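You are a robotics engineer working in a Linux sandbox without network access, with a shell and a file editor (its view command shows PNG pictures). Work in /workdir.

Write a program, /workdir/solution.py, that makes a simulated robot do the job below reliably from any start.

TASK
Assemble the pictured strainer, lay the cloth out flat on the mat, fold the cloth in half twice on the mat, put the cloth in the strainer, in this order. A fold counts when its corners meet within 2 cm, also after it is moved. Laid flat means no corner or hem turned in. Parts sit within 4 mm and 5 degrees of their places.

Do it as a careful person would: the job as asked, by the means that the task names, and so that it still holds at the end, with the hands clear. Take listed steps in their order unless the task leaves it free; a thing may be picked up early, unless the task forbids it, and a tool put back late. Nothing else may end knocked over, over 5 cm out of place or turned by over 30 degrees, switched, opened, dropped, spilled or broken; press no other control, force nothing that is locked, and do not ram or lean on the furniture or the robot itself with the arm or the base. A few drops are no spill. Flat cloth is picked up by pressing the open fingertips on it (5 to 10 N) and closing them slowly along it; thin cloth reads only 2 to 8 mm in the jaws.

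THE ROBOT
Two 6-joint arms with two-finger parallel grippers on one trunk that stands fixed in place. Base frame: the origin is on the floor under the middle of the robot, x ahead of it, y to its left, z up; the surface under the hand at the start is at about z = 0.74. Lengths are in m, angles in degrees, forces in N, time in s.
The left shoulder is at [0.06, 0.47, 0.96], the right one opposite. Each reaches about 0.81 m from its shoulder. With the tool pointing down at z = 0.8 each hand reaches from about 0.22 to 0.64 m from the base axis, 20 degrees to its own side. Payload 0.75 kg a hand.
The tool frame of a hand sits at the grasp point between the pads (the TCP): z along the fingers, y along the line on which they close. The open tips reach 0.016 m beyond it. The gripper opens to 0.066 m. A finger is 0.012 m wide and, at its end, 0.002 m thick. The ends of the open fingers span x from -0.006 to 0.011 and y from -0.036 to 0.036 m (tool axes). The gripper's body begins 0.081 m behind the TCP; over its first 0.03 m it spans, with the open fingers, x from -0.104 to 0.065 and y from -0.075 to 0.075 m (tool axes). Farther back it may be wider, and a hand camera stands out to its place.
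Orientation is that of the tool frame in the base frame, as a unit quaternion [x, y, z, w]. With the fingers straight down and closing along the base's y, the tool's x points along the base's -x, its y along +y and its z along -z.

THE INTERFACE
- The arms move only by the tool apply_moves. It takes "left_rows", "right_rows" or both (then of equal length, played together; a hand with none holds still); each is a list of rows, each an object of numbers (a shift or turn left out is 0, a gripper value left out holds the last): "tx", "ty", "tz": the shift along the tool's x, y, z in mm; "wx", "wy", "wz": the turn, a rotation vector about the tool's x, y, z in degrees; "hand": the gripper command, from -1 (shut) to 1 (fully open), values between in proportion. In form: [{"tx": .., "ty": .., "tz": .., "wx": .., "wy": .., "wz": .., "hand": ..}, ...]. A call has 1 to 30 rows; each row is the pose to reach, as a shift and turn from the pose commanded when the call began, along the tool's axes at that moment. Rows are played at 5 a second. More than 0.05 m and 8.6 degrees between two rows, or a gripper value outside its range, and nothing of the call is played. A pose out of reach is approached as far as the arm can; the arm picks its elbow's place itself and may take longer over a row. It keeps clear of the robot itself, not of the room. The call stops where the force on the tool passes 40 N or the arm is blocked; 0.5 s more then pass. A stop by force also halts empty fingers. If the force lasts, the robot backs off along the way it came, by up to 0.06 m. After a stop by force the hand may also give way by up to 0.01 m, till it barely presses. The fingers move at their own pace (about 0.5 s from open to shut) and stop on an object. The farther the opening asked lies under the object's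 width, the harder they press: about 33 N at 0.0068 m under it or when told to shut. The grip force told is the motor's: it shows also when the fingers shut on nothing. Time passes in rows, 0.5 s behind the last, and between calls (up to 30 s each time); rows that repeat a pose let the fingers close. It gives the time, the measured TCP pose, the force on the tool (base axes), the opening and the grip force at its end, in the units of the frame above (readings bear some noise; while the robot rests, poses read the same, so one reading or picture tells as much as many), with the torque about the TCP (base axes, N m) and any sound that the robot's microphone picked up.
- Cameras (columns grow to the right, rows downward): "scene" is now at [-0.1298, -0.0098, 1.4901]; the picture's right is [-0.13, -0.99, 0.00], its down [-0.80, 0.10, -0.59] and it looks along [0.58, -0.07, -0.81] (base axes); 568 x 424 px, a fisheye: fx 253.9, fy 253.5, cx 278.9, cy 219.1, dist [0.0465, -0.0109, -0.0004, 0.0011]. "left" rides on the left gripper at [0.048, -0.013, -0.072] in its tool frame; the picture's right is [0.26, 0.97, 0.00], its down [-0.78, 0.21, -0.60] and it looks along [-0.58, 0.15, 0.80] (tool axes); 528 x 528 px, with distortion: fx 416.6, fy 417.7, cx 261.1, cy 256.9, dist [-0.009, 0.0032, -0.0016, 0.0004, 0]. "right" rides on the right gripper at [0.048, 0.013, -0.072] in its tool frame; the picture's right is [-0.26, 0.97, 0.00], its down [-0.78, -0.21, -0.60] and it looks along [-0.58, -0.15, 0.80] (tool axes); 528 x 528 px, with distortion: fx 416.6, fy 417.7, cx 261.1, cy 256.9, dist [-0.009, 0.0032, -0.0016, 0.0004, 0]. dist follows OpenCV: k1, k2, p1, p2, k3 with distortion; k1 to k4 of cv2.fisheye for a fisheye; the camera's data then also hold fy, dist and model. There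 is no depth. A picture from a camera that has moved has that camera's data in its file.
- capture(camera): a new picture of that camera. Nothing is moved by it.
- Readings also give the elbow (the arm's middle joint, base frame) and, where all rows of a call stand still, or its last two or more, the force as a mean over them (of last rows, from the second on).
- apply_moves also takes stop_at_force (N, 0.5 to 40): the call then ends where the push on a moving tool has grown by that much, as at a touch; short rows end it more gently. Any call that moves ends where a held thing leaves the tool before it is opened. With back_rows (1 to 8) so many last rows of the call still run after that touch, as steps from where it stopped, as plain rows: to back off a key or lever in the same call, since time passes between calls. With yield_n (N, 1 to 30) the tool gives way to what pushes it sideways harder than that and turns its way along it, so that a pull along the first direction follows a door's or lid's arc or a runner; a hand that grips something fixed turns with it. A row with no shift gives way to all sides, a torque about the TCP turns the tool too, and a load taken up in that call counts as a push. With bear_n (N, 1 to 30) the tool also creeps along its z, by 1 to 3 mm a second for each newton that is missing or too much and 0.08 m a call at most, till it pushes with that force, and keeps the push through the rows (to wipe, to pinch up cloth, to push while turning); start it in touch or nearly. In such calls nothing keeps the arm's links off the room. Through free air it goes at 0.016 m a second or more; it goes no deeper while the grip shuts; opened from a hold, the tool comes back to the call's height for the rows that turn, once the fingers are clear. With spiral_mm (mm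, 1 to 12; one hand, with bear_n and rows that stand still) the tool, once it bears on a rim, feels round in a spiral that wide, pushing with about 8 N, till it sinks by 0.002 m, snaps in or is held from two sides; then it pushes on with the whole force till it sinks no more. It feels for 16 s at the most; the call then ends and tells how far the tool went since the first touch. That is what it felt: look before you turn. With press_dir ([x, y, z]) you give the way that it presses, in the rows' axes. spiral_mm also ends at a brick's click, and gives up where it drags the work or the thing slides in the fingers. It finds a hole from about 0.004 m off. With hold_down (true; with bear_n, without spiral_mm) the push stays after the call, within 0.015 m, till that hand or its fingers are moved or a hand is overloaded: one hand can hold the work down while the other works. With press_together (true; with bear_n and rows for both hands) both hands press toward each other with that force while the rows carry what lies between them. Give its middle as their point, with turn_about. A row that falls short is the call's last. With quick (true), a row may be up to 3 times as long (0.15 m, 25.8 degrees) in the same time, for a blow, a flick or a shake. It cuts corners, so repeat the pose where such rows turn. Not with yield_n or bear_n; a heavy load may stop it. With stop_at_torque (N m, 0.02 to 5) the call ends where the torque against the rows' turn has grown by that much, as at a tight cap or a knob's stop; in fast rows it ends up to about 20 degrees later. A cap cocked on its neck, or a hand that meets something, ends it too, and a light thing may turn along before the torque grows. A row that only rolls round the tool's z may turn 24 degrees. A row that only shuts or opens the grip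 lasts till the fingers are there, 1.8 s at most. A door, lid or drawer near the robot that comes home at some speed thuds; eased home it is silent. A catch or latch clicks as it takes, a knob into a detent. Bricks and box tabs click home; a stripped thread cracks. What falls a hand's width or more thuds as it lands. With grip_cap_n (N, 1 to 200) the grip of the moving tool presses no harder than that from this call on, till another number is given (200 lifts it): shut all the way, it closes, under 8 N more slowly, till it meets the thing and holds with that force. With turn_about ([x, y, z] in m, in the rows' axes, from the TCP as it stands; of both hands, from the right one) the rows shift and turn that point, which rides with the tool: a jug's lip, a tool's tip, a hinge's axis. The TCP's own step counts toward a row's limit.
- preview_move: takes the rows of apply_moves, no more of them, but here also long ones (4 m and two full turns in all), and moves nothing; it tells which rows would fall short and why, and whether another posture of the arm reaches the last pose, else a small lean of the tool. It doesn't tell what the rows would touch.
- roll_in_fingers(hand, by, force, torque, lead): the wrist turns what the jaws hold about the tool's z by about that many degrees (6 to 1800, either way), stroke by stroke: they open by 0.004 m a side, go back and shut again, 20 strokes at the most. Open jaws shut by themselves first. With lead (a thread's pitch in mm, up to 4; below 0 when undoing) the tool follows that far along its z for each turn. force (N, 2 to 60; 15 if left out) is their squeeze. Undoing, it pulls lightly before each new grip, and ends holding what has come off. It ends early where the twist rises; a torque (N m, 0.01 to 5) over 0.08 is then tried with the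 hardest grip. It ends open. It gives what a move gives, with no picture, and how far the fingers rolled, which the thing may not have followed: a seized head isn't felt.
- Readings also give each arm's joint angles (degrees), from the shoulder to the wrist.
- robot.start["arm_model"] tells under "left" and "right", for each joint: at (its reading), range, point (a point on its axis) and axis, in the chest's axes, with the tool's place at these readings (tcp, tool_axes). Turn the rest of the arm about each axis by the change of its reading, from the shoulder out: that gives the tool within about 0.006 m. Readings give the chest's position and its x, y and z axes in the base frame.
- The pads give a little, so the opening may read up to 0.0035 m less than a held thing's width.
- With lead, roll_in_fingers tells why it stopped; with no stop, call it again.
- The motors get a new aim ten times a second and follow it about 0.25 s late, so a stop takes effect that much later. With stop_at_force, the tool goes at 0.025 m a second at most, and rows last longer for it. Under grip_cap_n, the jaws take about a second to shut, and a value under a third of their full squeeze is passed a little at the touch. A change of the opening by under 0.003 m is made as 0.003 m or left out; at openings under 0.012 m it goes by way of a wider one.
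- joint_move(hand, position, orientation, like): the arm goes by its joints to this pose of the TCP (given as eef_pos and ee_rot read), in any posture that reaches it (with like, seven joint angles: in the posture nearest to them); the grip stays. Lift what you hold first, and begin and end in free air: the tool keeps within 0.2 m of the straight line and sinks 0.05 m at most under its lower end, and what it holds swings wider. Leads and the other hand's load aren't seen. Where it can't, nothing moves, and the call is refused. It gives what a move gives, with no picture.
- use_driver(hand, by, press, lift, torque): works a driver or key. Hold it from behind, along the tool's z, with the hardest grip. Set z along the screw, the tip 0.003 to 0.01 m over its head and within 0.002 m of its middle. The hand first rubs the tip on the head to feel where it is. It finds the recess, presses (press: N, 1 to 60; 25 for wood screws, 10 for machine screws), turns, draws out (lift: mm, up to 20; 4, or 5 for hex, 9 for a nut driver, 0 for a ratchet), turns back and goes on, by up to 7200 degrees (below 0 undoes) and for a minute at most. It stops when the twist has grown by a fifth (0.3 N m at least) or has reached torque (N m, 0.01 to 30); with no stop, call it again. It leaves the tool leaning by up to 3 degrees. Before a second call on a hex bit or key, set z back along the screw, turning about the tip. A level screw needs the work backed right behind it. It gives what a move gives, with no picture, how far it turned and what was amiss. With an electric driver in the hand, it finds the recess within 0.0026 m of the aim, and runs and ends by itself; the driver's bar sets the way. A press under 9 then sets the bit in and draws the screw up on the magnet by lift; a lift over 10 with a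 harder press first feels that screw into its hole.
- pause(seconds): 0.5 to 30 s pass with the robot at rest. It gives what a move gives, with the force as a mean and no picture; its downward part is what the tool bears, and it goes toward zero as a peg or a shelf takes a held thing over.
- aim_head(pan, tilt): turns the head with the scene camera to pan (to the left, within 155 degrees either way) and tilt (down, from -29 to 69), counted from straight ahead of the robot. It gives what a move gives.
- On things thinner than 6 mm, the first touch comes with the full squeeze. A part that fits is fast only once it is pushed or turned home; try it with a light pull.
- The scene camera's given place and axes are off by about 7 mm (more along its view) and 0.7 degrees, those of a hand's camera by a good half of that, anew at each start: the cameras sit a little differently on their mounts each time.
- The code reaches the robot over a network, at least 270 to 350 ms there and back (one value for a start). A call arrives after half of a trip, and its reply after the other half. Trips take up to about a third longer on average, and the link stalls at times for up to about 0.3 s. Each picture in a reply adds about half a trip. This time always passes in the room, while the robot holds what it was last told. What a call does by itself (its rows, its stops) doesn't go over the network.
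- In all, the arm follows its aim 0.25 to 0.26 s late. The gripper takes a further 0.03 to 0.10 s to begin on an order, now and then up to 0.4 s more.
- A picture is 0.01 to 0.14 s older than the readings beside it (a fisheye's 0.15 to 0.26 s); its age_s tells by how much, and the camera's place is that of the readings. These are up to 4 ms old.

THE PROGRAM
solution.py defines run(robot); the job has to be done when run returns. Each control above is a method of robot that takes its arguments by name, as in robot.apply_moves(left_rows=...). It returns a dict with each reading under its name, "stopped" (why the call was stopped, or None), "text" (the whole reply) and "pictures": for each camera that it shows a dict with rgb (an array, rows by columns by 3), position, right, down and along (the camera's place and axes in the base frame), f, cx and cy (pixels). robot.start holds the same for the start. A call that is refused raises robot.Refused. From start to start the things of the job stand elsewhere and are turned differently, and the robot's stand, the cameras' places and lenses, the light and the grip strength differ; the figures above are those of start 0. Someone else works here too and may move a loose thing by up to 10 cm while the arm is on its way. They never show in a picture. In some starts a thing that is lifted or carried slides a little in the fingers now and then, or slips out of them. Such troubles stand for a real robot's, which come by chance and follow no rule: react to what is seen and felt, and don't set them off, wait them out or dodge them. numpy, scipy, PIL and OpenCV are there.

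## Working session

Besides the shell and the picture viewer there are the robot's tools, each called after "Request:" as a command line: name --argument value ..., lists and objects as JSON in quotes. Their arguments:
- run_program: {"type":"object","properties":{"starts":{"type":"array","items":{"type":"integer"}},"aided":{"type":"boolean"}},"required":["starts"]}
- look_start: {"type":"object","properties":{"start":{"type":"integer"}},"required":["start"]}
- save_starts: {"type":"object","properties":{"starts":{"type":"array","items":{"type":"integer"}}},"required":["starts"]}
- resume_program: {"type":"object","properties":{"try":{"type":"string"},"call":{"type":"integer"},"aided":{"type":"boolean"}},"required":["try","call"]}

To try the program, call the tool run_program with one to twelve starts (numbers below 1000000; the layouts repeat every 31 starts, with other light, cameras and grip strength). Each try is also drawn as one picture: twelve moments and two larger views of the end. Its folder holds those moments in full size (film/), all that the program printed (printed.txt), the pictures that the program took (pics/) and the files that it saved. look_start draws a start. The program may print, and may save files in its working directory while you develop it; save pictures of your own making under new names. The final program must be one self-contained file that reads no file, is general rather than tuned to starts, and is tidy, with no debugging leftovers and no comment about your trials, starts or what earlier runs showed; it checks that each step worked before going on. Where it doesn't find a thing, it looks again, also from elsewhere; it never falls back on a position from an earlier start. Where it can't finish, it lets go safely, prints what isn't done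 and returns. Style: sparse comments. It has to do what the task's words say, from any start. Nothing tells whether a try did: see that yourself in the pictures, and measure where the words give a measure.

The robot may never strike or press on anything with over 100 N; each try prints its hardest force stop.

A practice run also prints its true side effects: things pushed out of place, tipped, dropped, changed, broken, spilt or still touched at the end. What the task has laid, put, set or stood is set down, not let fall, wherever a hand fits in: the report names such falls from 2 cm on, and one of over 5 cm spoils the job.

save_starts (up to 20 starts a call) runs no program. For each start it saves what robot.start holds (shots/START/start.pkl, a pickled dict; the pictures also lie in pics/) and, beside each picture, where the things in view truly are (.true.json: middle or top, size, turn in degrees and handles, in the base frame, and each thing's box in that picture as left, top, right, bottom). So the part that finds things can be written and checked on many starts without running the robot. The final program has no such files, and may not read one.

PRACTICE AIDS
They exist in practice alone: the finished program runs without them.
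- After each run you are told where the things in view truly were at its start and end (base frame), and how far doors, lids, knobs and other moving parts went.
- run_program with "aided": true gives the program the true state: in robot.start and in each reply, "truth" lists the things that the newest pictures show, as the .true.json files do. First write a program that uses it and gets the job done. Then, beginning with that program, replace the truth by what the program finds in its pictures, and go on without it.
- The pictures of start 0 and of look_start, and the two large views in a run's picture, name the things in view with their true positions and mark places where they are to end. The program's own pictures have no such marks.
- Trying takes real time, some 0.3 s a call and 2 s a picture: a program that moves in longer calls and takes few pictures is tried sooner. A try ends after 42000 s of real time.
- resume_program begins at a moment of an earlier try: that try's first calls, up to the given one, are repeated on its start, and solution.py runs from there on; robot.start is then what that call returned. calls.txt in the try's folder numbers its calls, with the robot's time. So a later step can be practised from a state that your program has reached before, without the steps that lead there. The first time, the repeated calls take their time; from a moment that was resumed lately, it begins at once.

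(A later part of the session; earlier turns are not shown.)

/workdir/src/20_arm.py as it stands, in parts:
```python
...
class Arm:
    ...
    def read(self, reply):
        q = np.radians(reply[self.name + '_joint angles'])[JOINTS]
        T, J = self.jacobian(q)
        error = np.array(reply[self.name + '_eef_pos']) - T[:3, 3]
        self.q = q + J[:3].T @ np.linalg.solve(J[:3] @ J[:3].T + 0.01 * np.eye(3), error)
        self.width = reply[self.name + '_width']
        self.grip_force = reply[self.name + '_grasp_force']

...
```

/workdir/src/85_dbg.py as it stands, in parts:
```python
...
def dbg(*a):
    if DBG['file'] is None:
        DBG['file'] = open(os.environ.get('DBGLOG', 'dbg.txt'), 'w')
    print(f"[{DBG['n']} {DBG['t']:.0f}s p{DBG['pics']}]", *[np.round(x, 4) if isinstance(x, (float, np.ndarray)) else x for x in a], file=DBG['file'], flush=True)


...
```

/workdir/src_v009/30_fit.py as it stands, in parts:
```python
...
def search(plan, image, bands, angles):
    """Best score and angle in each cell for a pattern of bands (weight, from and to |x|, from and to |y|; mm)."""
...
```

Request:
run_program --starts '[0,1,2,3,4,5,6,7,8,9,10,11]' --aided true

```text
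start 0: the program ran to its end; ended at 1063 s after 594 calls; force stops 0; side effects: none; picture: runs/018_start0/film.png
truly, at the start (base frame, m): bearer rail middle [0.568, -0.399, 0.757], turned -91.0 degrees; bearer rail middle [0.756, -0.447, 0.757], turned -93.0 degrees; bearer rail middle [0.659, -0.173, 0.757], turned -86.0 degrees; strainer middle [0.387, 0.274, 0.758], turned -86.0 degrees; cloth middle [0.605, 0.208, 0.757], its own corners [[0.647, 0.301, 0.741], [0.632, 0.202, 0.741], [0.604, 0.084, 0.748], [0.618, 0.283, 0.747]], 27% lying open; mat top [0.453, -0.05, 0.744], turned 90.0 degrees; strain sieve top [0.387, 0.274, 0.751], turned -86.0 degrees; stoneware dish middle [0.398, -0.375, 0.765], turned -90.0 degrees
truly, at the end (base frame, m): bearer rail middle [0.323, -0.374, 0.791], turned -90.0 degrees; bearer rail middle [0.473, -0.374, 0.791], turned -90.0 degrees; bearer rail middle [0.398, -0.374, 0.791], turned -90.0 degrees; strainer middle [0.398, -0.375, 0.809], turned -90.0 degrees; cloth middle [0.515, -0.041, 0.751], its own corners [[0.539, -0.152, 0.754], [0.547, -0.133, 0.761], [0.535, 0.099, 0.768], [0.521, -0.092, 0.759]], 37% lying open; mat top [0.453, -0.05, 0.744], turned 90.0 degrees; strain sieve top [0.398, -0.375, 0.802], turned -90.0 degrees; stoneware dish middle [0.398, -0.375, 0.765], turned -90.0 degrees
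FAILED the cloth could not be laid flat

start 1: the program ran to its end; ended at 1013 s after 545 calls; force stops 2, the hardest at 41 N; side effects: none; picture: runs/018_start1/film.png
truly, at the start (base frame, m): bearer rail middle [0.558, -0.252, 0.757], turned -96.0 degrees; bearer rail middle [0.716, -0.315, 0.757], turned -87.0 degrees; bearer rail middle [0.633, -0.25, 0.757], turned -81.0 degrees; strainer middle [0.381, 0.395, 0.758], turned -84.0 degrees; cloth middle [0.584, 0.402, 0.755], its own corners [[0.677, 0.468, 0.742], [0.644, 0.372, 0.741], [0.53, 0.336, 0.741], [0.572, 0.469, 0.774]], 31% lying open; mat top [0.453, 0.1, 0.744], turned 90.0 degrees; strain sieve top [0.381, 0.395, 0.751], turned -84.0 degrees
truly, at the end (base frame, m): bearer rail middle [0.323, -0.225, 0.791], turned -90.0 degrees; bearer rail middle [0.473, -0.225, 0.791], turned -90.0 degrees; bearer rail middle [0.398, -0.225, 0.791], turned -90.0 degrees; strainer middle [0.398, -0.224, 0.809], turned -90.0 degrees; cloth middle [0.447, 0.257, 0.752], its own corners [[0.397, 0.243, 0.755], [0.424, 0.424, 0.741], [0.303, 0.213, 0.747], [0.482, 0.092, 0.753]], 58% lying open; mat top [0.453, 0.1, 0.744], turned 90.0 degrees; strain sieve top [0.398, -0.224, 0.802], turned -90.0 degrees; stoneware dish middle [0.398, -0.225, 0.765], turned -90.0 degrees
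FAILED the cloth could not be laid flat

start 2: the program ran to its end; ended at 524 s after 284 calls; force stops 0; side effects: none; picture: runs/018_start2/film.png
truly, at the start (base frame, m): bearer rail middle [0.565, -0.299, 0.757], turned -91.0 degrees; bearer rail middle [0.603, -0.27, 0.757], turned -90.0 degrees; bearer rail middle [0.685, -0.237, 0.757], turned -92.0 degrees; strainer middle [0.386, 0.444, 0.758], turned -179.0 degrees; cloth middle [0.571, 0.336, 0.757], its own corners [[0.643, 0.421, 0.741], [0.642, 0.331, 0.744], [0.532, 0.228, 0.742], [0.58, 0.382, 0.762]], 27% lying open; mat top [0.453, 0.05, 0.744], turned 90.0 degrees; strain sieve top [0.386, 0.444, 0.751], turned -179.0 degrees; stoneware dish middle [0.398, -0.275, 0.765], turned -90.0 degrees; leaflet middle [0.794, 0.161, 0.873], turned -94.0 degrees
truly, at the end (base frame, m): bearer rail middle [0.32, -0.274, 0.794], turned -90.0 degrees; bearer rail middle [0.361, -0.271, 0.798], turned -91.0 degrees; bearer rail middle [0.685, -0.237, 0.757], turned -92.0 degrees; strainer middle [0.386, 0.444, 0.758], turned -179.0 degrees; cloth middle [0.571, 0.336, 0.757], its own corners [[0.643, 0.421, 0.741], [0.642, 0.331, 0.744], [0.532, 0.228, 0.742], [0.58, 0.382, 0.762]], 27% lying open; mat top [0.453, 0.05, 0.744], turned 90.0 degrees; strain sieve top [0.386, 0.444, 0.751], turned -179.0 degrees; stoneware dish middle [0.395, -0.275, 0.765], turned -90.0 degrees
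FAILED a rail could not be set into its notches

start 3: the program ran to its end; ended at 1052 s after 550 calls; force stops 0; side effects: none; picture: runs/018_start3/film.png
truly, at the start (base frame, m): bearer rail middle [0.552, -0.363, 0.757], turned -89.0 degrees; bearer rail middle [0.601, -0.381, 0.757], turned -90.0 degrees; bearer rail middle [0.692, -0.368, 0.757], turned -91.0 degrees; strainer middle [0.378, 0.307, 0.758], turned 7.0 degrees; cloth middle [0.599, 0.244, 0.757], its own corners [[0.668, 0.329, 0.741], [0.64, 0.242, 0.741], [0.576, 0.154, 0.741], [0.602, 0.232, 0.781]], 29% lying open; mat top [0.453, -0.05, 0.744], turned 90.0 degrees; strain sieve top [0.378, 0.307, 0.751], turned 7.0 degrees
truly, at the end (base frame, m): bearer rail middle [0.323, -0.374, 0.791], turned -90.0 degrees; bearer rail middle [0.398, -0.374, 0.791], turned -90.0 degrees; bearer rail middle [0.473, -0.374, 0.791], turned -90.0 degrees; strainer middle [0.398, -0.374, 0.809], turned -90.0 degrees; cloth middle [0.425, 0.178, 0.754], its own corners [[0.339, 0.182, 0.749], [0.408, 0.183, 0.769], [0.342, 0.195, 0.746], [0.408, 0.332, 0.754]], 32% lying open; mat top [0.453, -0.05, 0.744], turned 90.0 degrees; strain sieve top [0.398, -0.374, 0.802], turned -90.0 degrees
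FAILED the cloth could not be laid flat

start 4: the program ran to its end; ended at 549 s after 330 calls; force stops 10, the hardest at 52 N; side effects: none; picture: runs/018_start4/film.png
truly, at the start (base frame, m): bearer rail middle [0.549, -0.298, 0.757], turned -89.0 degrees; bearer rail middle [0.6, -0.284, 0.757], turned -87.0 degrees; bearer rail middle [0.706, -0.346, 0.757], turned -76.0 degrees; strainer middle [0.381, 0.453, 0.758], turned 7.0 degrees; cloth middle [0.604, 0.359, 0.758], its own corners [[0.682, 0.435, 0.741], [0.678, 0.334, 0.741], [0.567, 0.3, 0.741], [0.618, 0.408, 0.765]], 28% lying open; mat top [0.453, 0.05, 0.744], turned 90.0 degrees; strain sieve top [0.381, 0.453, 0.751], turned 7.0 degrees; stoneware dish middle [0.398, -0.275, 0.765], turned -90.0 degrees; leaflet middle [0.728, 0.028, 0.873], turned -90.0 degrees
truly, at the end (base frame, m): bearer rail middle [0.32, -0.274, 0.794], turned -90.0 degrees; bearer rail middle [0.369, -0.275, 0.798], turned -90.0 degrees; bearer rail middle [0.343, -0.275, 0.81], turned -90.0 degrees; strainer middle [0.381, 0.453, 0.758], turned 7.0 degrees; cloth middle [0.604, 0.359, 0.758], its own corners [[0.682, 0.435, 0.741], [0.678, 0.334, 0.741], [0.567, 0.3, 0.741], [0.618, 0.408, 0.765]], 28% lying open; mat top [0.453, 0.05, 0.744], turned 90.0 degrees; strain sieve top [0.381, 0.453, 0.751], turned 7.0 degrees; stoneware dish middle [0.395, -0.275, 0.765], turned -90.0 degrees
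FAILED the dish was not found

start 5: the program ran to its end; ended at 835 s after 461 calls; force stops 0; side effects: none; picture: runs/018_start5/film.png
truly, at the start (base frame, m): bearer rail middle [0.554, -0.361, 0.757], turned -89.0 degrees; bearer rail middle [0.635, -0.387, 0.757], turned -93.0 degrees; bearer rail middle [0.71, -0.41, 0.757], turned 96.0 degrees; strainer middle [0.372, 0.295, 0.758], turned -94.0 degrees; cloth middle [0.617, 0.239, 0.763], its own corners [[0.661, 0.328, 0.741], [0.643, 0.229, 0.741], [0.601, 0.123, 0.746], [0.646, 0.312, 0.765]], 22% lying open; mat top [0.453, -0.05, 0.744], turned 90.0 degrees; strain sieve top [0.372, 0.295, 0.751], turned -94.0 degrees; stoneware dish middle [0.398, -0.375, 0.765], turned -90.0 degrees
truly, at the end (base frame, m): bearer rail middle [0.323, -0.374, 0.791], turned -90.0 degrees; bearer rail middle [0.398, -0.376, 0.791], turned -90.0 degrees; bearer rail middle [0.473, -0.375, 0.794], turned 90.0 degrees; strainer middle [0.372, 0.295, 0.758], turned -94.0 degrees; cloth middle [0.617, 0.239, 0.763], its own corners [[0.661, 0.328, 0.741], [0.643, 0.229, 0.741], [0.601, 0.123, 0.746], [0.646, 0.312, 0.765]], 22% lying open; mat top [0.453, -0.05, 0.744], turned 90.0 degrees; strain sieve top [0.372, 0.295, 0.751], turned -94.0 degrees; stoneware dish middle [0.398, -0.375, 0.765], turned -90.0 degrees
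FAILED a rail could not be set into its notches

start 6: the program ran to its end; ended at 633 s after 350 calls; force stops 13, the hardest at 58 N; side effects: none; picture: runs/018_start6/film.png
truly, at the start (base frame, m): bearer rail middle [0.553, -0.373, 0.757], turned -87.0 degrees; bearer rail middle [0.603, -0.385, 0.757], turned -89.0 degrees; bearer rail middle [0.682, -0.332, 0.757], turned -92.0 degrees; strainer middle [0.375, 0.323, 0.758], turned 84.0 degrees; cloth middle [0.613, 0.262, 0.758], its own corners [[0.685, 0.328, 0.741], [0.648, 0.24, 0.741], [0.573, 0.196, 0.749], [0.603, 0.341, 0.757]], 23% lying open; mat top [0.453, -0.05, 0.744], turned 90.0 degrees; strain sieve top [0.375, 0.323, 0.751], turned 84.0 degrees; stoneware dish middle [0.398, -0.375, 0.765], turned -90.0 degrees
truly, at the end (base frame, m): bearer rail middle [0.313, -0.374, 0.794], turned -90.0 degrees; bearer rail middle [0.358, -0.376, 0.798], turned -91.0 degrees; bearer rail middle [0.334, -0.376, 0.81], turned -91.0 degrees; strainer middle [0.375, 0.323, 0.758], turned 84.0 degrees; cloth middle [0.613, 0.262, 0.758], its own corners [[0.685, 0.328, 0.741], [0.648, 0.24, 0.741], [0.573, 0.196, 0.749], [0.603, 0.341, 0.757]], 23% lying open; mat top [0.453, -0.05, 0.744], turned 90.0 degrees; strain sieve top [0.375, 0.323, 0.751], turned 84.0 degrees; stoneware dish middle [0.388, -0.375, 0.765], turned -90.0 degrees
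FAILED the dish was not found

start 7: the program ran to its end; ended at 1159 s after 602 calls; force stops 0; side effects: none; picture: runs/018_start7/film.png
truly, at the start (base frame, m): bearer rail middle [0.557, -0.435, 0.757], turned -92.0 degrees; bearer rail middle [0.603, -0.37, 0.757], turned -90.0 degrees; bearer rail middle [0.653, -0.29, 0.757], turned -98.0 degrees; strainer middle [0.385, 0.282, 0.758], turned -84.0 degrees; cloth middle [0.596, 0.262, 0.756], its own corners [[0.646, 0.353, 0.741], [0.627, 0.245, 0.741], [0.562, 0.154, 0.741], [0.618, 0.323, 0.742]], 25% lying open; mat top [0.453, -0.05, 0.744], turned 90.0 degrees; strain sieve top [0.385, 0.282, 0.751], turned -84.0 degrees; stoneware dish middle [0.398, -0.375, 0.765], turned -90.0 degrees
truly, at the end (base frame, m): bearer rail middle [0.322, -0.374, 0.791], turned -90.0 degrees; bearer rail middle [0.398, -0.374, 0.791], turned -90.0 degrees; bearer rail middle [0.473, -0.373, 0.791], turned -90.0 degrees; strainer middle [0.397, -0.373, 0.809], turned -90.0 degrees; cloth middle [0.465, -0.055, 0.765], its own corners [[0.426, -0.052, 0.79], [0.44, -0.038, 0.753], [0.399, -0.052, 0.767], [0.424, -0.049, 0.783]], 16% lying open; mat top [0.453, -0.05, 0.744], turned 90.0 degrees; strain sieve top [0.397, -0.373, 0.802], turned -90.0 degrees; stoneware dish middle [0.398, -0.375, 0.765], turned -90.0 degrees
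FAILED the cloth could not be laid flat

start 8: the program ran to its end; ended at 1870 s after 919 calls; force stops 0; side effects: none; picture: runs/018_start8/film.png
truly, at the start (base frame, m): bearer rail middle [0.551, -0.399, 0.757], turned -88.0 degrees; bearer rail middle [0.601, -0.373, 0.757], turned -92.0 degrees; bearer rail middle [0.677, -0.373, 0.757], turned -80.0 degrees; strainer middle [0.381, 0.253, 0.758], turned -94.0 degrees; cloth middle [0.566, 0.271, 0.756], its own corners [[0.646, 0.341, 0.741], [0.645, 0.252, 0.747], [0.518, 0.185, 0.741], [0.494, 0.319, 0.783]], 31% lying open; mat top [0.453, -0.05, 0.744], turned 90.0 degrees; strain sieve top [0.381, 0.253, 0.751], turned -94.0 degrees; stoneware dish middle [0.398, -0.375, 0.765], turned -90.0 degrees
truly, at the end (base frame, m): bearer rail middle [0.322, -0.374, 0.791], turned -90.0 degrees; bearer rail middle [0.397, -0.374, 0.791], turned -90.0 degrees; bearer rail middle [0.472, -0.374, 0.791], turned -90.0 degrees; strainer middle [0.397, -0.374, 0.809], turned -90.0 degrees; cloth middle [0.477, -0.008, 0.752], its own corners [[0.494, -0.1, 0.754], [0.401, -0.046, 0.761], [0.527, 0.158, 0.744], [0.385, 0.027, 0.75]], 42% lying open; mat top [0.453, -0.05, 0.744], turned 90.0 degrees; strain sieve top [0.397, -0.374, 0.802], turned -90.0 degrees; stoneware dish middle [0.398, -0.375, 0.765], turned -90.0 degrees
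FAILED the cloth could not be laid flat

start 9: the program ran to its end; ended at 742 s after 462 calls; force stops 0; side effects: none; picture: runs/018_start9/film.png
truly, at the start (base frame, m): bearer rail middle [0.545, -0.376, 0.757], turned -92.0 degrees; bearer rail middle [0.601, -0.354, 0.757], turned -83.0 degrees; bearer rail middle [0.679, -0.311, 0.757], turned 91.0 degrees; strainer middle [0.392, 0.32, 0.758], turned -93.0 degrees; cloth middle [0.601, 0.298, 0.757], its own corners [[0.647, 0.389, 0.741], [0.63, 0.29, 0.741], [0.591, 0.186, 0.766], [0.613, 0.357, 0.742]], 27% lying open; mat top [0.453, 0.0, 0.744], turned 90.0 degrees; strain sieve top [0.392, 0.32, 0.751], turned -93.0 degrees
truly, at the end (base frame, m): bearer rail middle [0.322, -0.323, 0.791], turned -90.0 degrees; bearer rail middle [0.397, -0.323, 0.791], turned -90.0 degrees; bearer rail middle [0.472, -0.325, 0.791], turned 90.0 degrees; strainer middle [0.388, -0.006, 0.762], turned -91.0 degrees; cloth middle [0.601, 0.298, 0.757], its own corners [[0.647, 0.389, 0.741], [0.63, 0.29, 0.741], [0.591, 0.186, 0.766], [0.613, 0.357, 0.742]], 27% lying open; mat top [0.453, 0.0, 0.744], turned 90.0 degrees; strain sieve top [0.388, -0.006, 0.755], turned -91.0 degrees; stoneware dish middle [0.396, -0.325, 0.765], turned -90.0 degrees; leaflet middle [0.816, -0.103, 0.873], turned -87.0 degrees
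FAILED it found no way there; nothing moved

start 10: the program ran to its end; ended at 1279 s after 666 calls; force stops 0; side effects: none; picture: runs/018_start10/film.png
truly, at the start (base frame, m): bearer rail middle [0.553, -0.378, 0.757], turned -89.0 degrees; bearer rail middle [0.626, -0.403, 0.757], turned -81.0 degrees; bearer rail middle [0.718, -0.412, 0.757], turned 87.0 degrees; strainer middle [0.389, 0.314, 0.758], turned 0.0 degrees; cloth middle [0.626, 0.264, 0.758], its own corners [[0.682, 0.347, 0.741], [0.649, 0.247, 0.741], [0.588, 0.17, 0.761], [0.64, 0.342, 0.743]], 25% lying open; mat top [0.453, -0.05, 0.744], turned 90.0 degrees; strain sieve top [0.389, 0.314, 0.751], turned 0.0 degrees
truly, at the end (base frame, m): bearer rail middle [0.323, -0.374, 0.791], turned -90.0 degrees; bearer rail middle [0.398, -0.375, 0.791], turned -90.0 degrees; bearer rail middle [0.473, -0.375, 0.791], turned 90.0 degrees; strainer middle [0.399, -0.376, 0.809], turned -90.0 degrees; cloth middle [0.379, -0.038, 0.763], its own corners [[0.381, -0.096, 0.759], [0.317, -0.048, 0.758], [0.465, -0.015, 0.762], [0.356, 0.004, 0.745]], 21% lying open; mat top [0.453, -0.05, 0.744], turned 90.0 degrees; strain sieve top [0.399, -0.376, 0.802], turned -90.0 degrees
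FAILED the cloth could not be laid flat

start 11: the program ran to its end; ended at 1104 s after 622 calls; force stops 0; side effects: none; picture: runs/018_start11/film.png
truly, at the start (base frame, m): bearer rail middle [0.549, -0.353, 0.757], turned 88.0 degrees; bearer rail middle [0.602, -0.261, 0.757], turned -95.0 degrees; bearer rail middle [0.673, -0.314, 0.757], turned -93.0 degrees; strainer middle [0.38, 0.384, 0.758], turned -85.0 degrees; cloth middle [0.59, 0.355, 0.762], its own corners [[0.643, 0.438, 0.741], [0.619, 0.343, 0.741], [0.57, 0.251, 0.743], [0.612, 0.408, 0.742]], 23% lying open; mat top [0.453, 0.05, 0.744], turned 90.0 degrees; strain sieve top [0.38, 0.384, 0.751], turned -85.0 degrees; stoneware dish middle [0.398, -0.275, 0.765], turned -90.0 degrees
truly, at the end (base frame, m): bearer rail middle [0.323, -0.274, 0.791], turned 90.0 degrees; bearer rail middle [0.398, -0.274, 0.791], turned -90.0 degrees; bearer rail middle [0.474, -0.273, 0.791], turned -90.0 degrees; strainer middle [0.399, -0.273, 0.809], turned -90.0 degrees; cloth middle [0.43, 0.279, 0.759], its own corners [[0.401, 0.372, 0.765], [0.399, 0.301, 0.741], [0.365, 0.238, 0.741], [0.491, 0.205, 0.775]], 33% lying open; mat top [0.453, 0.05, 0.744], turned 90.0 degrees; strain sieve top [0.399, -0.273, 0.802], turned -90.0 degrees; stoneware dish middle [0.398, -0.275, 0.765], turned -90.0 degrees
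FAILED the cloth could not be laid flat
```

```bash
cd /workdir && for s in 0 3; do echo "=== $s"; awk '/VARIANT/{f=1} f' runs/018_start$s/dbg.txt | cut -c1-230 | head -70; done
```

```text
=== 0
[360 601s p71] VARIANT 0 0 {'hem': 10, 'hem_release': 0, 'one': 0, 'one_release': 0, 'two': 6, 'two_release': 0, 'stow': 0}
[366 608s p74] STATE open 0.27 top 0.786 [[653, 351, -3], [638, 252, -3], [610, 134, 4], [624, 333, 3]] sides [100 121 199  35]
[366 608s p74] CORNER left [0.6121 0.0823 0.741 ] 2.4905 off 4 5.1188
[371 617s p74] pressed [('left', array([ 1.5, -0.3,  4. , -1. ,  0.2,  0.6]), [-2.6, 1.6, 10.6], array([-0.8, -0.1, -0.6]), 36)]
[372 624s p74] pinched [('left', 0.0021, array([1.2, 3.1, 3.5]))]
[377 641s p75] kite open 0.44 top 0.776 [[363, 16, 10], [333, 137, 1], [419, 362, 24], [406, 200, -3]] sides [125 242 165 189]
[377 641s p75] tip [ 0.366  -0.0278  0.745 ] off 5 0.3448 spot [0.371  0.0472 0.745 ]
[382 650s p75] pressed [('right', array([ 1.3,  1.3,  1.5,  0.4, -0.7,  0.1]), [-1.2, 1.4, 10.8], array([-0.2, -1. , -0.1]), 4)]
[383 652s p75] pinched [('right', 0.0026, array([ 0.2, -0.1,  1.6]))]
[385 658s p75] stretched 0.2709 0.3115 [2.1, 2.6]
[387 665s p75] opened open 0.45 top 0.771 [[505, -159, 5], [428, 3, 2], [534, 211, 7], [378, 36, 1]] sides [179 234 235 233]
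[388 667s p75] STEP corner True [30.2, 30.4]
[392 671s p77] STATE open 0.45 top 0.771 [[504, -158, 4], [428, 3, 2], [535, 211, 7], [378, 36, 1]] sides [178 234 235 231]
[392 671s p77] CORNER left [ 0.3773 -0.0116  0.745 ] 2.0827 off 0 0.4402
[397 682s p77] pressed [('left', array([ 0.5, -0.2,  0.3,  0.1, -0.2,  0.1]), [-2.4, 2.7, 10.0], array([-1.,  0.,  0.]), 0)]
[398 689s p77] pinched [('left', 0.0023, array([0.6, 0.7, 0.3]))]
[403 704s p78] kite open 0.34 top 0.785 [[322, 195, -3], [422, 262, 22], [363, 184, -3], [413, 371, 13]] sides [123 101 194 199]
[403 704s p78] tip [0.384  0.0682 0.745 ] off 71 0.2474 spot [0.33   0.1222 0.745 ]
[408 713s p78] pressed [('right', array([ 0.1,  1.1,  2.3, -0.2, -1.4,  0.9]), [-2.6, -0.7, 8.3], array([ 0.3, -0.8, -0.5]), 27)]
[409 715s p78] pinched [('right', 0.0018, array([ 0.8, -2.1,  2.3]))]
[411 721s p78] stretched 0.2038 0.2498 [2.1, 1.8]
[413 728s p78] opened open 0.72 top 0.777 [[500, -60, 33], [380, -100, 2], [368, 171, 1], [523, 181, 18]] sides [130 271 156 243]
[414 730s p78] STEP corner True [29.9, 29.9]
[418 734s p80] STATE open 0.72 top 0.768 [[489, -73, 4], [380, -100, 2], [368, 171, 1], [524, 181, 18]] sides [112 271 157 257]
[418 734s p80] hem 7.8651 3.1218 [24, 22] [array([0.3438, 0.1222]), array([ 0.3584, -0.1514])]
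[424 748s p80] pressed [('left', array([ 0.9, -0.6,  2.6, -0.3, -0.3,  0.2]), [-2.2, -0.2, 12.8], array([-0.1,  1. ,  0. ]), 0), ('right', array([ 1.1,  0.9,  1.7,  0.2, -0.3,  0.3]), [-0.9, -2.4, 9.2], array([ 0.1, -1. , -0.1]), 
[425 750s p80] pinched [('left', 0.0, array([-3.2, -4.3,  2.6])), ('right', 0.0036, array([-3.3,  2.2,  1.8]))]
[425 750s p80] STEP hem False [0.0, 3.6]
[426 751s p80] opened open 0.7 top 0.769 [[492, -73, 4], [408, -93, 0], [360, 170, 1], [530, 180, 21]] sides [ 86 267 171 256]
[431 757s p82] STATE open 0.71 top 0.769 [[492, -73, 4], [402, -97, 6], [359, 171, 1], [530, 180, 21]] sides [ 93 271 172 256]
[431 757s p82] hem 6.9156 3.235 [27, 26] [array([0.3319, 0.1205]), array([ 0.3775, -0.1529])]
[437 771s p82] pressed [('left', array([-0.1, -1.3,  2.3, -0.1, -0.4, -0.2]), [-0.4, 1.3, 12.8], array([-0.2,  1. ,  0. ]), 0), ('right', array([ 1.2,  1.2,  1.5,  0.3, -0.3,  0. ]), [-3.5, -3.3, 12.8], array([ 0.2, -1. , -0.1]), 
[438 772s p82] pinched [('left', 0.0005, array([-3.1, -4.5,  2.4])), ('right', 0.0023, array([-2. ,  3.6,  1.7]))]
[438 772s p82] STEP hem False [0.5, 2.3]
[439 774s p82] opened open 0.69 top 0.769 [[496, -73, 5], [428, -87, 0], [359, 170, 1], [534, 180, 22]] sides [ 70 266 177 256]
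[444 781s p84] STATE open 0.7 top 0.769 [[495, -73, 4], [410, -97, 6], [358, 170, 1], [534, 180, 22]] sides [ 88 272 178 257]
[444 781s p84] hem 6.8418 3.0807 [27, 25] [array([0.3307, 0.1198]), array([ 0.3859, -0.153 ])]
[450 794s p84] pressed [('left', array([ 0.3, -1.4,  2.4, -0.2, -0.2, -0.2]), [-0.5, 1.8, 11.7], array([-0.2,  1. ,  0. ]), 0), ('right', array([ 1.4, -0.2,  2. ,  0.3, -0.4, -0. ]), [-0.2, -0.4, 12.7], array([ 0.2, -1. ,  0. ]), 
[451 796s p84] pinched [('left', 0.0, array([-3.2, -4.5,  2.5])), ('right', 0.0013, array([-1. ,  2.5,  1.6]))]
[451 796s p84] STEP hem False [0.0, 1.3]
[452 798s p84] opened open 0.67 top 0.768 [[494, -72, 6], [431, -88, 0], [356, 169, 1], [536, 180, 22]] sides [ 65 268 182 256]
[457 804s p86] STATE open 0.69 top 0.768 [[494, -73, 4], [421, -95, 6], [356, 169, 1], [536, 180, 22]] sides [ 76 272 182 257]
[457 804s p86] CORNER left [0.3279 0.1172 0.745 ] 4.0663 off 28 0.1477
[461 812s p86] pressed [('left', array([ 0.9, -0.2,  0.2,  0. , -0.1,  0.1]), [0.5, -0.6, 13.1], array([-0.8,  0.6,  0. ]), 0)]
[462 814s p86] pinched [('left', 0.0018, array([0.1, 0.7, 0.3]))]
[467 829s p87] kite open 0.41 top 0.785 [[431, 106, 3], [367, 117, 1], [425, 355, 22], [426, 216, -3]] sides [ 65 246 141 110]
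[467 829s p87] tip [0.459  0.0112 0.745 ] off 54 0.3041 spot [0.389  0.0382 0.745 ]
[472 838s p87] pressed [('right', array([ 1. ,  1.6,  1.9,  1.2,  0.6, -0.5]), [0.9, 1.7, 11.3], array([-0.9,  0.2, -0.4]), 24)]
[473 841s p87] pinched [('right', 0.0018, array([-1.1,  1.6,  2.3]))]
[475 847s p87] stretched 0.2661 0.2897 [1.8, 2.1]
[477 854s p87] opened open 0.6 top 0.766 [[418, -132, 1], [472, -57, 7], [539, 188, 0], [396, 98, 1]] sides [ 93 254 169 231]
[478 856s p87] STEP corner True [29.6, 29.6]
[482 861s p89] STATE open 0.6 top 0.766 [[418, -132, 1], [472, -57, 7], [539, 188, 0], [396, 98, 1]] sides [ 93 254 169 231]
[482 861s p89] CORNER left [0.3573 0.037  0.745 ] 4.4332 off 40 0.3815
[487 871s p89] pressed [('left', array([ 0.5, -0.7,  2.2, -0. , -0.5, -0. ]), [-0.7, 1.6, 12.6], array([-1. ,  0.1,  0. ]), 0)]
[488 873s p89] pinched [('left', 0.0, array([-0.4,  0.1,  2.5]))]
[488 873s p89] STEP corner False [0.0, 65.8]
[489 875s p89] opened open 0.6 top 0.764 [[418, -133, 1], [471, -58, 8], [531, 189, 0], [393, 96, 2]] sides [ 92 254 166 230]
[493 880s p91] STATE open 0.6 top 0.764 [[418, -133, 1], [471, -58, 8], [531, 189, 0], [391, 95, 1]] sides [ 92 254 169 230]
[493 880s p91] CORNER left [0.5256 0.1512 0.745 ] 7.8444 off 11 0.4585
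[499 891s p91] pressed [('left', array([-0.4, -1.9,  0.1, -0.3, -0.1, -0.2]), [-2.0, 1.2, 9.8], array([0., 1., 0.]), 0)]
[500 893s p91] pinched [('left', 0.0023, array([-0.7, -0.7,  0.3]))]
[505 908s p92] kite open 0.25 top 0.8 [[415, 118, 3], [432, 157, 2], [415, 370, 23], [393, 178, 3]] sides [ 43 215 194  64]
[505 908s p92] tip [0.415  0.0722 0.745 ] off 2 0.2408 spot [0.381  0.1392 0.745 ]
[510 916s p92] pressed [('right', array([ 1.4,  2.1,  4.9,  0.2, -1.4,  0.4]), [-0.4, 0.7, 9.8], array([-0. , -0.8, -0.6]), 40)]
[511 924s p92] pinched [('right', 0.0062, array([-1. ,  1.1,  5.4]))]
[513 930s p92] stretched 0.1765 0.2075 [2.6, 3.4]
[515 936s p92] opened open 0.3 top 0.774 [[537, -99, 22], [540, -85, 3], [525, 158, 3], [523, -41, 11]] sides [ 24 243 199  61]
[516 938s p92] STEP corner True [30.4, 30.4]
[520 943s p94] STATE open 0.36 top 0.773 [[545, -102, 10], [554, -82, 17], [533, 153, 16], [527, -42, 15]] sides [ 23 236 195  63]
=== 3
[268 463s p53] VARIANT 3 0 {'hem': 10, 'hem_release': 1, 'one': 2, 'one_release': 3, 'two': 9, 'two_release': 0, 'stow': 1}
[273 470s p56] STATE open 0.29 top 0.794 [[678, 378, -3], [649, 292, -3], [585, 204, -3], [611, 282, 37]] sides [ 91 109  91 124]
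[273 470s p56] CORNER left [0.5733 0.3403 0.741 ] 4.7018 off 104 0.7058
[277 479s p56] pressed [('left', array([ 1.7, -0.3,  0.8,  0. , -0.2, -0.2]), [-0.8, 0.7, 6.9], array([-0.6,  0.8, -0.1]), 8)]
[278 486s p56] pinched [('left', 0.006, array([ 0.9, -1. ,  1.3]))]
[279 493s p56] STOPPED left hand out of reach, approached as far as the arm can: row 28 (row 28: the arm would meet the other arm; short by 0.012 m and 1.0 degrees)
[279 493s p56] STEP corner False [2.3, 66.0]
[280 495s p56] STOPPED left hand out of reach, approached as far as the arm can: row 4 (row 4: the arm would meet the other arm; short by 0.027 m and 1.0 degrees)
[281 496s p56] STOPPED stopped in row 3 (left hand): the arm was blocked (hand on the other arm); the commanded pose is now the measured one
[281 496s p56] opened open 0.23 top 0.8 [[416, 86, 1], [491, 85, 1], [469, -2, 1], [469, -26, 7]] sides [ 75  90  25 124]
[292 514s p61] STATE open 0.23 top 0.8 [[416, 86, 1], [491, 85, 1], [469, -2, 1], [469, -26, 7]] sides [ 75  90  25 124]
[292 514s p61] CORNER left [0.5999 0.0007 0.745 ] 6.1292 off 114 5.1691
[297 524s p61] pressed [('left', array([ 1.1, -0.3,  2.2, -1. ,  0.6,  0.8]), [-3.1, 3.5, 10.1], array([-0.7,  0.3, -0.6]), 40)]
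[298 531s p61] pinched [('left', 0.0066, array([-1.1, -1.7,  3.1]))]
[299 533s p61] STOPPED stopped in row 4 (left hand): the held thing left the tool; the commanded pose is now the measured one
[299 533s p61] STEP corner False [0.0, 66.0]
[301 536s p61] opened open 0.23 top 0.8 [[418, 78, 1], [492, 87, 1], [482, -10, 1], [485, -28, 6]] sides [ 75  98  19 125]
[307 544s p63] STATE open 0.24 top 0.8 [[418, 78, 1], [492, 87, 1], [482, -10, 1], [485, -28, 5]] sides [ 75  98  19 125]
[307 544s p63] CORNER left [0.4833 0.0738 0.745 ] 6.9788 off 37 0.089
[313 556s p63] pressed [('left', array([ 0.6, -0.4,  2.3, -0.1, -0.4,  0.1]), [-2.1, 2.9, 10.2], array([-0.6,  0.8,  0. ]), 0)]
[314 559s p63] pinched [('left', 0.0064, array([ 3.5, -2.2,  7.5]))]
[319 574s p64] kite open 0.31 top 0.804 [[374, 324, -3], [435, 237, 20], [477, 155, 3], [381, 219, 9]] sides [109  94 116 106]
[319 574s p64] STEP corner False [5.5, 66.0]
[320 576s p64] opened open 0.32 top 0.791 [[370, 323, -3], [435, 236, 18], [477, 154, 2], [374, 218, 11]] sides [111  94 122 106]
[328 585s p68] STATE open 0.32 top 0.787 [[366, 325, -3], [435, 236, 18], [477, 154, 2], [374, 220, 11]] sides [115  94 123 106]
[328 585s p68] CORNER left [0.4827 0.1039 0.741 ] 5.3633 off 5 0.1105
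[332 595s p68] pressed [('left', array([ 1. ,  0.2,  0.4,  0.1, -0.2, -0.1]), [-1.3, -0.2, 8.9], array([-0.6,  0.8,  0. ]), 0)]
[333 597s p68] pinched [('left', 0.002, array([-0.6,  0.2,  0.5]))]
[338 612s p69] kite open 0.44 top 0.775 [[374, 67, 7], [478, 153, 1], [421, 358, 31], [469, 141, 2]] sides [135 215 224 121]
[338 612s p69] tip [0.373  0.0189 0.745 ] off 1 0.2954 spot [0.31   0.0609 0.745 ]
[344 624s p69] pressed [('right', array([ 5.5, -5.2,  0.6, -0.2,  0.1, -0.6]), [-3.8, -5.5, 13.2], array([ 0.8, -0.6, -0.1]), 4)]
[345 627s p69] pinched [('right', 0.0016, array([ 6. , -6. ,  0.6]))]
[347 633s p69] stretched 0.2624 0.3231 [2.1, 1.6]
[349 640s p69] opened open 0.43 top 0.767 [[573, -103, 16], [416, 60, 1], [499, 258, 23], [457, 39, 2]] sides [228 216 224 185]
[350 642s p69] STEP corner True [30.0, 30.2]
[354 648s p71] STATE open 0.43 top 0.767 [[573, -103, 16], [416, 60, 1], [499, 258, 23], [457, 39, 2]] sides [228 216 224 185]
[354 648s p71] hem 11.0752 7.1662 [15, 19] [array([0.4041, 0.0201]), array([ 0.5884, -0.166 ])]
[354 648s p71] hem 11.1617 7.1677 [15, 19] [array([0.4043, 0.0196]), array([ 0.5884, -0.166 ])]
[361 665s p71] pressed [('left', array([ 0.9,  1. ,  0.3, -0.3, -0.1,  0.5]), [0.9, -0.3, 7.9], array([-0.7,  0.7,  0. ]), 0), ('right', array([  2.1, -13.9,  -1.1,   0.2,   0.9,  -1.6]), [-4.9, -2.6, 14.5], array([ 0.9, -0.3,  0.
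[362 667s p71] pinched [('left', 0.0015, array([-4.8, -3.6,  0.3])), ('right', 0.0, array([ -0. , -20. ,  -1.3]))]
[362 667s p71] STEP hem False [1.5, 0.0]
[363 669s p71] opened open 0.43 top 0.765 [[573, -102, 16], [410, 58, 1], [488, 259, 21], [456, 39, 3]] sides [230 217 223 184]
[368 677s p73] STATE open 0.44 top 0.765 [[573, -101, 16], [402, 61, 1], [488, 259, 21], [456, 38, 3]] sides [237 217 224 183]
[368 677s p73] CORNER left [0.3882 0.0154 0.745 ] 3.896 off 14 0.4418
[375 690s p73] pressed [('left', array([ 1.4,  0.5,  0.3, -0.2, -0.3,  0.2]), [1.6, -0.9, 11.8], array([-1., -0.,  0.]), 0)]
[376 692s p73] pinched [('left', 0.0023, array([0.1, 1.4, 0.4]))]
[377 697s p73] STOPPED stopped in row 19 (left hand): the arm was blocked (hand on the other arm); the commanded pose is now the measured one
[377 697s p73] STEP corner False [2.0, 65.9]
[379 702s p73] opened open 0.23 top 0.807 [[418, -13, 1], [433, -6, 6], [379, 0, 1], [470, -18, 1]] sides [17 55 93 52]
[385 709s p75] STATE open 0.23 top 0.808 [[418, -13, 1], [430, -5, 11], [379, 0, 1], [470, -18, 1]] sides [18 52 93 52]
[385 709s p75] CORNER left [ 0.4155 -0.0639  0.745 ] 6.3232 off 2 1.2428
[391 720s p75] pressed [('left', array([-1.5, -0.8,  0.2, -0.1,  0.1,  0.1]), [-2.4, 3.9, 6.5], array([-0.8,  0.4, -0.3]), 19)]
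[392 722s p75] pinched [('left', 0.0025, array([ 2. ,  3.6, -0. ]))]
[397 737s p76] kite open 0.25 top 0.816 [[413, 371, 26], [414, 369, 32], [385, 236, 0], [426, 185, 0]] sides [  6 140  65 188]
[397 737s p76] tip [0.428  0.0819 0.745 ] off 53 0.2289 spot [0.434  0.1569 0.745 ]
[397 737s p76] STEP corner False [2.5, 65.9]
[398 739s p76] opened open 0.26 top 0.806 [[424, 372, 5], [424, 362, 13], [385, 236, 0], [426, 185, 0]] sides [ 13 132  65 187]
[406 748s p80] STATE open 0.26 top 0.806 [[427, 372, 0], [425, 365, 6], [385, 236, 0], [426, 185, 0]] sides [  9 135  65 187]
[406 748s p80] CORNER left [0.3835 0.119  0.741 ] 6.8519 off 45 0.5326
[412 760s p80] pressed [('left', array([ 1.2, -0.3,  1.4, -0.3, -0.4,  0.2]), [-0.6, 1.8, 10.6], array([-1. , -0.3,  0. ]), 0)]
[413 762s p80] pinched [('left', 0.0042, array([-0. ,  1.1,  2. ]))]
[414 766s p80] STOPPED left hand out of reach, approached as far as the arm can: row 11 (row 11: the arm would meet the other arm; short by 0.024 m and 5.0 degrees)
[414 766s p80] STEP corner False [4.2, 65.9]
[416 772s p80] opened open 0.21 top 0.8 [[426, 75, 3], [465, 194, 2], [442, 41, 2], [412, 79, 17]] sides [125 155  51  20]
[426 783s p84] STATE open 0.21 top 0.804 [[426, 75, 3], [465, 194, 2], [442, 41, 2], [411, 78, 16]] sides [125 155  50  20]
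[426 783s p84] CORNER left [0.4005 0.0117 0.745 ] 4.5266 off 19 0.5311
[433 797s p84] pressed [('left', array([ 0.3, -2.1,  2.1, -0.1, -0.2, -0.3]), [-1.7, 0.4, 12.6], array([0.4, 0.9, 0. ]), 0)]
[434 799s p84] pinched [('left', 0.0067, array([ 0.2, -2.2,  3.4]))]
[439 814s p85] kite open 0.37 top 0.785 [[403, 205, -3], [300, 167, 12], [492, 279, -2], [410, 376, 24]] sides [111 223 130 173]
[439 814s p85] tip [0.287  0.1139 0.745 ] off 13 0.2376 spot [0.289  0.1889 0.745 ]
```

```bash
cd /workdir && cat > sumr.py <<'EOF'
"""sumr.py RUN [starts]: one line per cloth step"""
import sys,glob,re
run=sys.argv[1]
ds=[f'runs/{run}_start{s}' for s in sys.argv[2:]] or sorted(glob.glob(f'runs/{run}_start*'),key=lambda d:int(d.split('start')[1]))
for d in ds:
    L=open(d+'/dbg.txt').read().split('\n'); line=''
    print('==',d)
    for l in L:
        m=re.match(r'\[(\d+) (\d+)s p(\d+)\] (.*)',l)
        if not m: continue
        n,t,p,x=m.groups(); w=x.split()
        if w[0]=='STATE':
            if line: print(line)
            line=f"{n}/p{p} open {w[2]}"
        elif w[0]=='CORNER': line+=f" C{w[1][0]} off{w[-2]}"
        elif w[0]=='hem': line+=' hem(%s %s %s)'%(w[1][:4],w[2][:3],re.search(r'\[(\d+, \d+)\]',x)[1])
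        elif w[0]=='pinched': line+=' P'+'/'.join(str(round(float(v)*1000,1)) for v in re.findall(r"', ([\d.e-]+),",x))
        elif w[0]=='kite': line+=f" kite{w[2]} {x.split('sides')[1]}"
        elif w[0]=='tip': line+=' tip'+re.search(r'off (\d+) ([\d.]{4})',x)[0][3:]
        elif w[0]=='stretched': line+=f' str{w[1][:5]}>{w[2][:5]}'
        elif w[0]=='STEP': line+=' '+w[2][0]
        elif w[0]=='STOPPED': line+=' STOP:'+('arm' if 'other arm' in x else 'slip' if 'left the tool' in x else x[8:60])
        elif w[0] in('TROUBLE','NO'): line+=' !'+x[:50]
        elif w[0] in('FLAT','FOLD1','FOLD2','STOWED','FOLD'): print(line); line=f'{n}/p{p} '+x[:130]
    print(line)
EOF
python3 sumr.py 018 1 7 8 10 11
```

```text
== runs/018_start1
310/p63 open 0.31 Cl off3 P2.6 kite0.32  [140 117 146 112] tip 22 0.28 F
331/p68 open 0.33 Cl off125 P1.9 STOP:arm F
348/p72 open 0.18 Cl off2 P2.6 kite0.26  [190  99  23 103] tip 24 0.18 F
368/p77 open 0.27 Cl off11 P1.5 kite0.59  [239 189 188 229] tip 2 0.33 F
389/p82 open 0.6 hem(7.96 inf 63, 82) hem(8.75 6.0 8, 4) P8.5/0.0 F
402/p84 open 0.61 hem(7.35 inf 55, 78) hem(9.42 inf 4, 5) hem(9.60 inf 6, 4) !TROUBLE no hem of the cloth is in reach F
406/p86 open 0.61 Cl off5 P2.2 STOP:arm F
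425/p90 open 0.22 Cl off124 P3.0 kite0.22  [86 66 53 77] tip 12 0.16 F
445/p95 open 0.23 Cl off72 P1.9 kite0.43  [125 186  57 128] tip 2 0.26 F
462/p98 open 0.46 Cl off4 P2.2 kite0.53  [244 235 135 188] tip 3 0.33 F
483/p103 open 0.54 Cl off100 P2.2 kite0.28  [144 107  71 130] tip 59 0.19 F
500/p106 open 0.3 Cl off5 P1.5 kite0.3  [181 126 102 130] tip 75 0.26 F
520/p111 open 0.31 Cl off6 P2.2 kite0.57  [179 234 217 174] tip 7 0.32 F
537/p114 open 0.58 hem(7.06 inf 14, 1) !TROUBLE no hem of the cloth is in reach F
== runs/018_start7
313/p63 open 0.25 Cl off3 P2.3 kite0.44  [216  87 165 217] tip 17 0.30 P2.3 str0.245>0.287 T
339/p66 open 0.48 hem(10.0 3.1 2, 33) hem(11.0 5.9 13, 2) P2.1/0.0 F
353/p68 open 0.49 hem(8.38 3.3 1, 24) P5.7/0.0 F
366/p70 open 0.5 Cl off2 P1.9 STOP:stopped in row 6 (left hand): the arm was blocked; t F
383/p72 open 0.21 Cl off138 P10.2 kite0.22  [139  39   6 133] tip 4 0.11 F
404/p77 open 0.23 Cl off31 P3.8 kite0.29  [152 219 215 145] tip 1 0.24 P3.3 str0.169>0.194 T
432/p80 open 0.43 Cl off51 P0.0 F
446/p82 open 0.47 Cl off51 P2.1 STOP:arm F
462/p84 open 0.23 Cl off105 P2.3 kite0.34  [189  50 184  92] tip 18 0.23 P6.1 str0.190>0.217 T
490/p87 open 0.34 Cl off3 P2.7 kite0.39  [189 187 226 163] tip 3 0.34 P2.6 str0.282>0.323 T
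517/p90 open 0.4 Cl off10 P1.7 kite0.32  [199 176 200 172] tip 3 0.34 P3.2 str0.280>0.322 T
545/p93 open 0.38 Cl off0 P7.4 kite0.33  [106 109 210 211] tip 53 0.28 F
567/p98 open 0.34 Cl off24 P1.2 STOP:arm F STOP:arm
586/p102 open 0.23 Cl off13 P6.7 STOP:arm F
== runs/018_start8
231/p53 open 0.35 Cl off0 P2.2 kite0.47  [201 164 217 190] tip 29 0.32 P1.9 str0.285>0.317 T
257/p56 open 0.56 hem(6.44 3.5 1, 3) P0.0/0.0 F
270/p58 open 0.55 hem(7.83 3.3 1, 2) hem(8.99 3.9 5, 1) P0.0/0.8 F
283/p60 open 0.55 Cl off3 P1.9 STOP:stopped in row 6 (left hand): the arm was blocked; t F
301/p62 open 0.22 Cl off45 P7.3 STOP:arm F
317/p64 open 0.2 Cl off60 P1.9 kite0.3  [ 48  74 188 209] tip 2 0.22 P2.2 str0.18>0.190 T
344/p67 open 0.4 hem(11.4 4.9 2, 5) hem(11.4 inf 5, 2) STOP:right hand out of reach, approached as far as the ar P1.9/1.9 T
366/p69 open 0.96
366/p69 FLAT open 0.96 top 0.761 [[560, 138, 2], [289, 142, 1], [278, -115, 16], [540, -133, 9]] sides [271 258 264 272] P0.0/2.4
374/p69 FOLD MISSED [0.0, 2.4]
380/p71 open 0.96
380/p71 FLAT open 0.96 top 0.761 [[564, 135, 1], [296, 147, 1], [281, -115, 15], [534, -127, 1]] sides [268 263 255 264] P1.4/2.4 STOP:slip
389/p71 FOLD MISSED [0.5, 2.4]
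397/p73 open 0.97
397/p73 FLAT open 0.97 top 0.76 [[568, 131, 8], [300, 149, 1], [283, -113, 15], [536, -130, 5]] sides [269 263 255 263] P1.9/1.9
416/p77 FOLD1 open 0.51 gaps [([15, 14, 7], 8), ([-7, 23, 10], 11)] most 284 [[319, 148, 8], [304, 134, 1], [302, -136, 1], [296, -113, 11
416/p77 open 0.51 hem(6.30 5.0 128, 120) P2.7/0.0 F
430/p79 open 0.51 hem(8.26 4.9 130, 122) hem(9.74 3.1 4, 4) P2.4/0.0 F
443/p81 open 0.52 Cl off121 P2.4 kite0.35  [ 48 135  43 140] tip 23 0.22 F
464/p86 open 0.35 Cl off38 P8.1 kite0.4  [131 159 160 107] tip 1 0.26 P1.6 str0.206>0.249 T
490/p89 open 0.32 Cl off38 P9.2 STOP:arm F
506/p91 open 0.3 Cl off0 P2.2 kite0.38  [142 198 220 132] tip 3 0.33 P2.2 str0.283>0.323 T
533/p94 open 0.55 Cl off31 P0.0 F
545/p96 open 0.55 Cl off2 P8.6 kite0.36  [251  69 153 184] tip 1 0.29 P1.9 str0.254>0.297 T
572/p99 open 0.42 hem(8.08 3.2 4, 19) P0.0/0.0 F
585/p101 open 0.43 hem(5.71 3.2 2, 1) P8.4/6.2 T
602/p103 open 0.93
602/p103 FLAT open 0.93 top 0.763 [[561, 148, 13], [294, 144, 1], [294, -124, 4], [546, -100, 10]] sides [267 268 252 248] P1.4/1.9
619/p107 FOLD1 open 0.49 gaps [([-9, -12, 8], 9), ([11, -1, 17], 18)] most 267 [[297, 141, 9], [306, 153, 1], [270, -112, 1], [282, -113, 1 P1.9/2.4
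640/p111 FOLD2 open 0.24 gaps [([126, 123, 6], 7), ([114, 124, -6], 7), ([17, 42, 25], 26), ([5, 43, 13], 26)] most 176 [[293, -82, 26], [4
640/p111 open 0.24 Cl off80 P2.2 kite0.26  [182 161  33  41] tip 96 0.16 F
663/p117 open 0.27 Cl off112 P2.2 kite0.23  [180 156  31  31] tip 111 0.15 F
679/p120 open 0.26 Cl off13 P3.0 STOP:arm F STOP:arm STOP:arm
699/p124 open 0.2 Cl off62 P1.9 kite0.35  [204  95 176  30] tip 2 0.26 P5.7 str0.232>0.266 T
726/p127 open 0.6 hem(8.69 3.2 2, 9) P2.2/2.2 T
744/p129 open 0.83 hem(4.18 5.1 3, 4) P1.6/2.2 T
762/p131 open 0.86 hem(5.09 5.2 1, 5) hem(5.77 2.8 30, 9) P4.9/0.0 F
775/p133 open 0.82 Cl off31 P2.7 kite0.46  [231 121 190  91] tip 2 0.30 P1.9 str0.255>0.301 T
800/p136 open 0.51 hem(11.2 5.0 40, 63) P2.2/6.5 T
817/p138 open 0.35 Cl off2 P2.2 kite0.35  [ 76  81 171 197] tip 35 0.23 P1.9 str0.158>0.189 T
845/p141 open 0.63 hem(6.43 5.2 11, 90) P1.6/2.7 T
863/p143 open 0.63 hem(9.19 10. 4, 29) P0.0/0.0 F
876/p145 open 0.62 Cl off4 P2.4 kite0.3  [120 162 126 121] tip 71 0.21 P2.4 str0.157>0.204 T
905/p148 open 0.41 hem(10.7 4.9 14, 89) P2.7/0.0 F
== runs/018_start10
 STOP:slip STOP:slip STOP:slip
312/p71 open 0.25 Cl off2 P2.1 kite0.52  [216 122 135 196] tip 2 0.33 P2.1 str0.274>0.314 T
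340/p74 open 0.54 hem(3.59 3.0 1, 1) P8.8/2.1 T
362/p78 open 0.96
362/p78 FLAT open 0.96 top 0.755 [[549, 157, 10], [283, 140, 2], [285, -125, 2], [547, -113, 1]] sides [267 265 262 270] P1.0/2.4
371/p78 FOLD MISSED [0.7, 2.1]
381/p82 open 0.97
381/p82 FLAT open 0.97 top 0.754 [[554, 145, 4], [287, 140, 4], [287, -130, 2], [544, -120, 1]] sides [267 270 257 265] P1.8/1.8
398/p86 FOLD1 open 0.5 gaps [([-19, -8, 5], 7), ([1, 9, 12], 13)] most 271 [[282, 140, 7], [301, 148, 2], [276, -122, 1], [277, -113, 13]]
398/p86 open 0.5 hem(5.82 4.3 125, 131) hem(7.21 3.5 6, 0) P2.8/1.0 STOP:slip F
414/p88 open 0.5 hem(4.52 4.2 120, 127) hem(5.69 3.5 4, 3) P2.4/0.0 F
426/p90 open 0.49 Cl off123 P6.3 kite0.41  [ 43 121  94 171] tip 4 0.23 P4.9 str0.179>0.219 T
455/p93 open 0.39 Cl off97 P2.4 kite0.36  [227  79 153  95] tip 25 0.21 P5.9 str0.137>0.177 T
483/p96 open 0.53 Cl off0 P2.4 kite0.49  [191 105 240 157] tip 9 0.32 P2.1 str0.281>0.323 T
511/p99 open 0.47 hem(10.4 4.9 10, 12) hem(11.6 4.2 18, 10) P0.0/0.0 F
527/p101 open 0.47 hem(8.56 4.3 16, 2) P2.1/1.4 STOP:slip F
545/p103 open 0.48 Cl off1 P2.4 STOP:arm F
562/p105 open 0.39 Cl off4 P2.1 STOP:arm F
578/p107 open 0.3 Cl off3 P1.8 kite0.49  [109 260 247  74] tip 6 0.30 P2.1 str0.230>0.251 T
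606/p110 open 0.73 hem(4.99 3.4 42, 3) P2.4/1.0 F
621/p112 open 0.72 hem(8.45 3.4 30, 1) hem(9.51 4.8 32, 76) P2.8/0.0 F
633/p114 open 0.7 hem(8.43 3.5 41, 2) P2.1/1.0 STOP:slip F
650/p116 open 0.7 Cl off2 P2.8 STOP:arm F
== runs/018_start11
 STOP:slip
371/p72 open 0.23 Cl off5 P1.9 kite0.44  [177 159 177 131] tip 23 0.31 P2.9 str0.240>0.272 T
398/p75 open 0.42 hem(7.95 5.1 9, 4) P0.0/1.7 F
411/p77 open 0.42 hem(8.90 5.2 6, 2) P0.0/2.5 F
425/p79 open 0.43 Cl off1 P1.3 kite0.47  [183 206 151 175] tip 8 0.34 P2.1 str0.308>0.347 T
452/p82 open 0.44 Cl off5 P3.0 kite0.22  [166 169 194 194] tip 30 0.20 F
471/p87 open 0.23 Cl off6 STOP:slip P23.6 F
483/p89 open 0.22 Cl off82 P3.2 kite0.37  [195  83 183  75] tip 8 0.27 F
499/p92 open 0.38 Cl off7 P1.5 kite0.45  [211 243 110  81] tip 81 0.30 P2.3 str0.231>0.270 T
526/p95 open 0.46 hem(8.94 4.8 52, 93) P3.2/0.0 F
539/p97 open 0.47 Cl off1 P1.9 STOP:arm F
555/p99 open 0.48 hem(11.6 4.8 17, 14) P0.0/0.0 F
569/p101 open 0.48 hem(10.3 4.5 16, 10) P1.3/1.3 F
585/p103 open 0.48 Cl off3 P2.7 kite0.35  [ 19  14 193 179] tip 22 0.22 F
606/p108 open 0.35 Cl off67 P8.9 kite0.3  [ 79  70 134 179] tip 49 0.20 F
```

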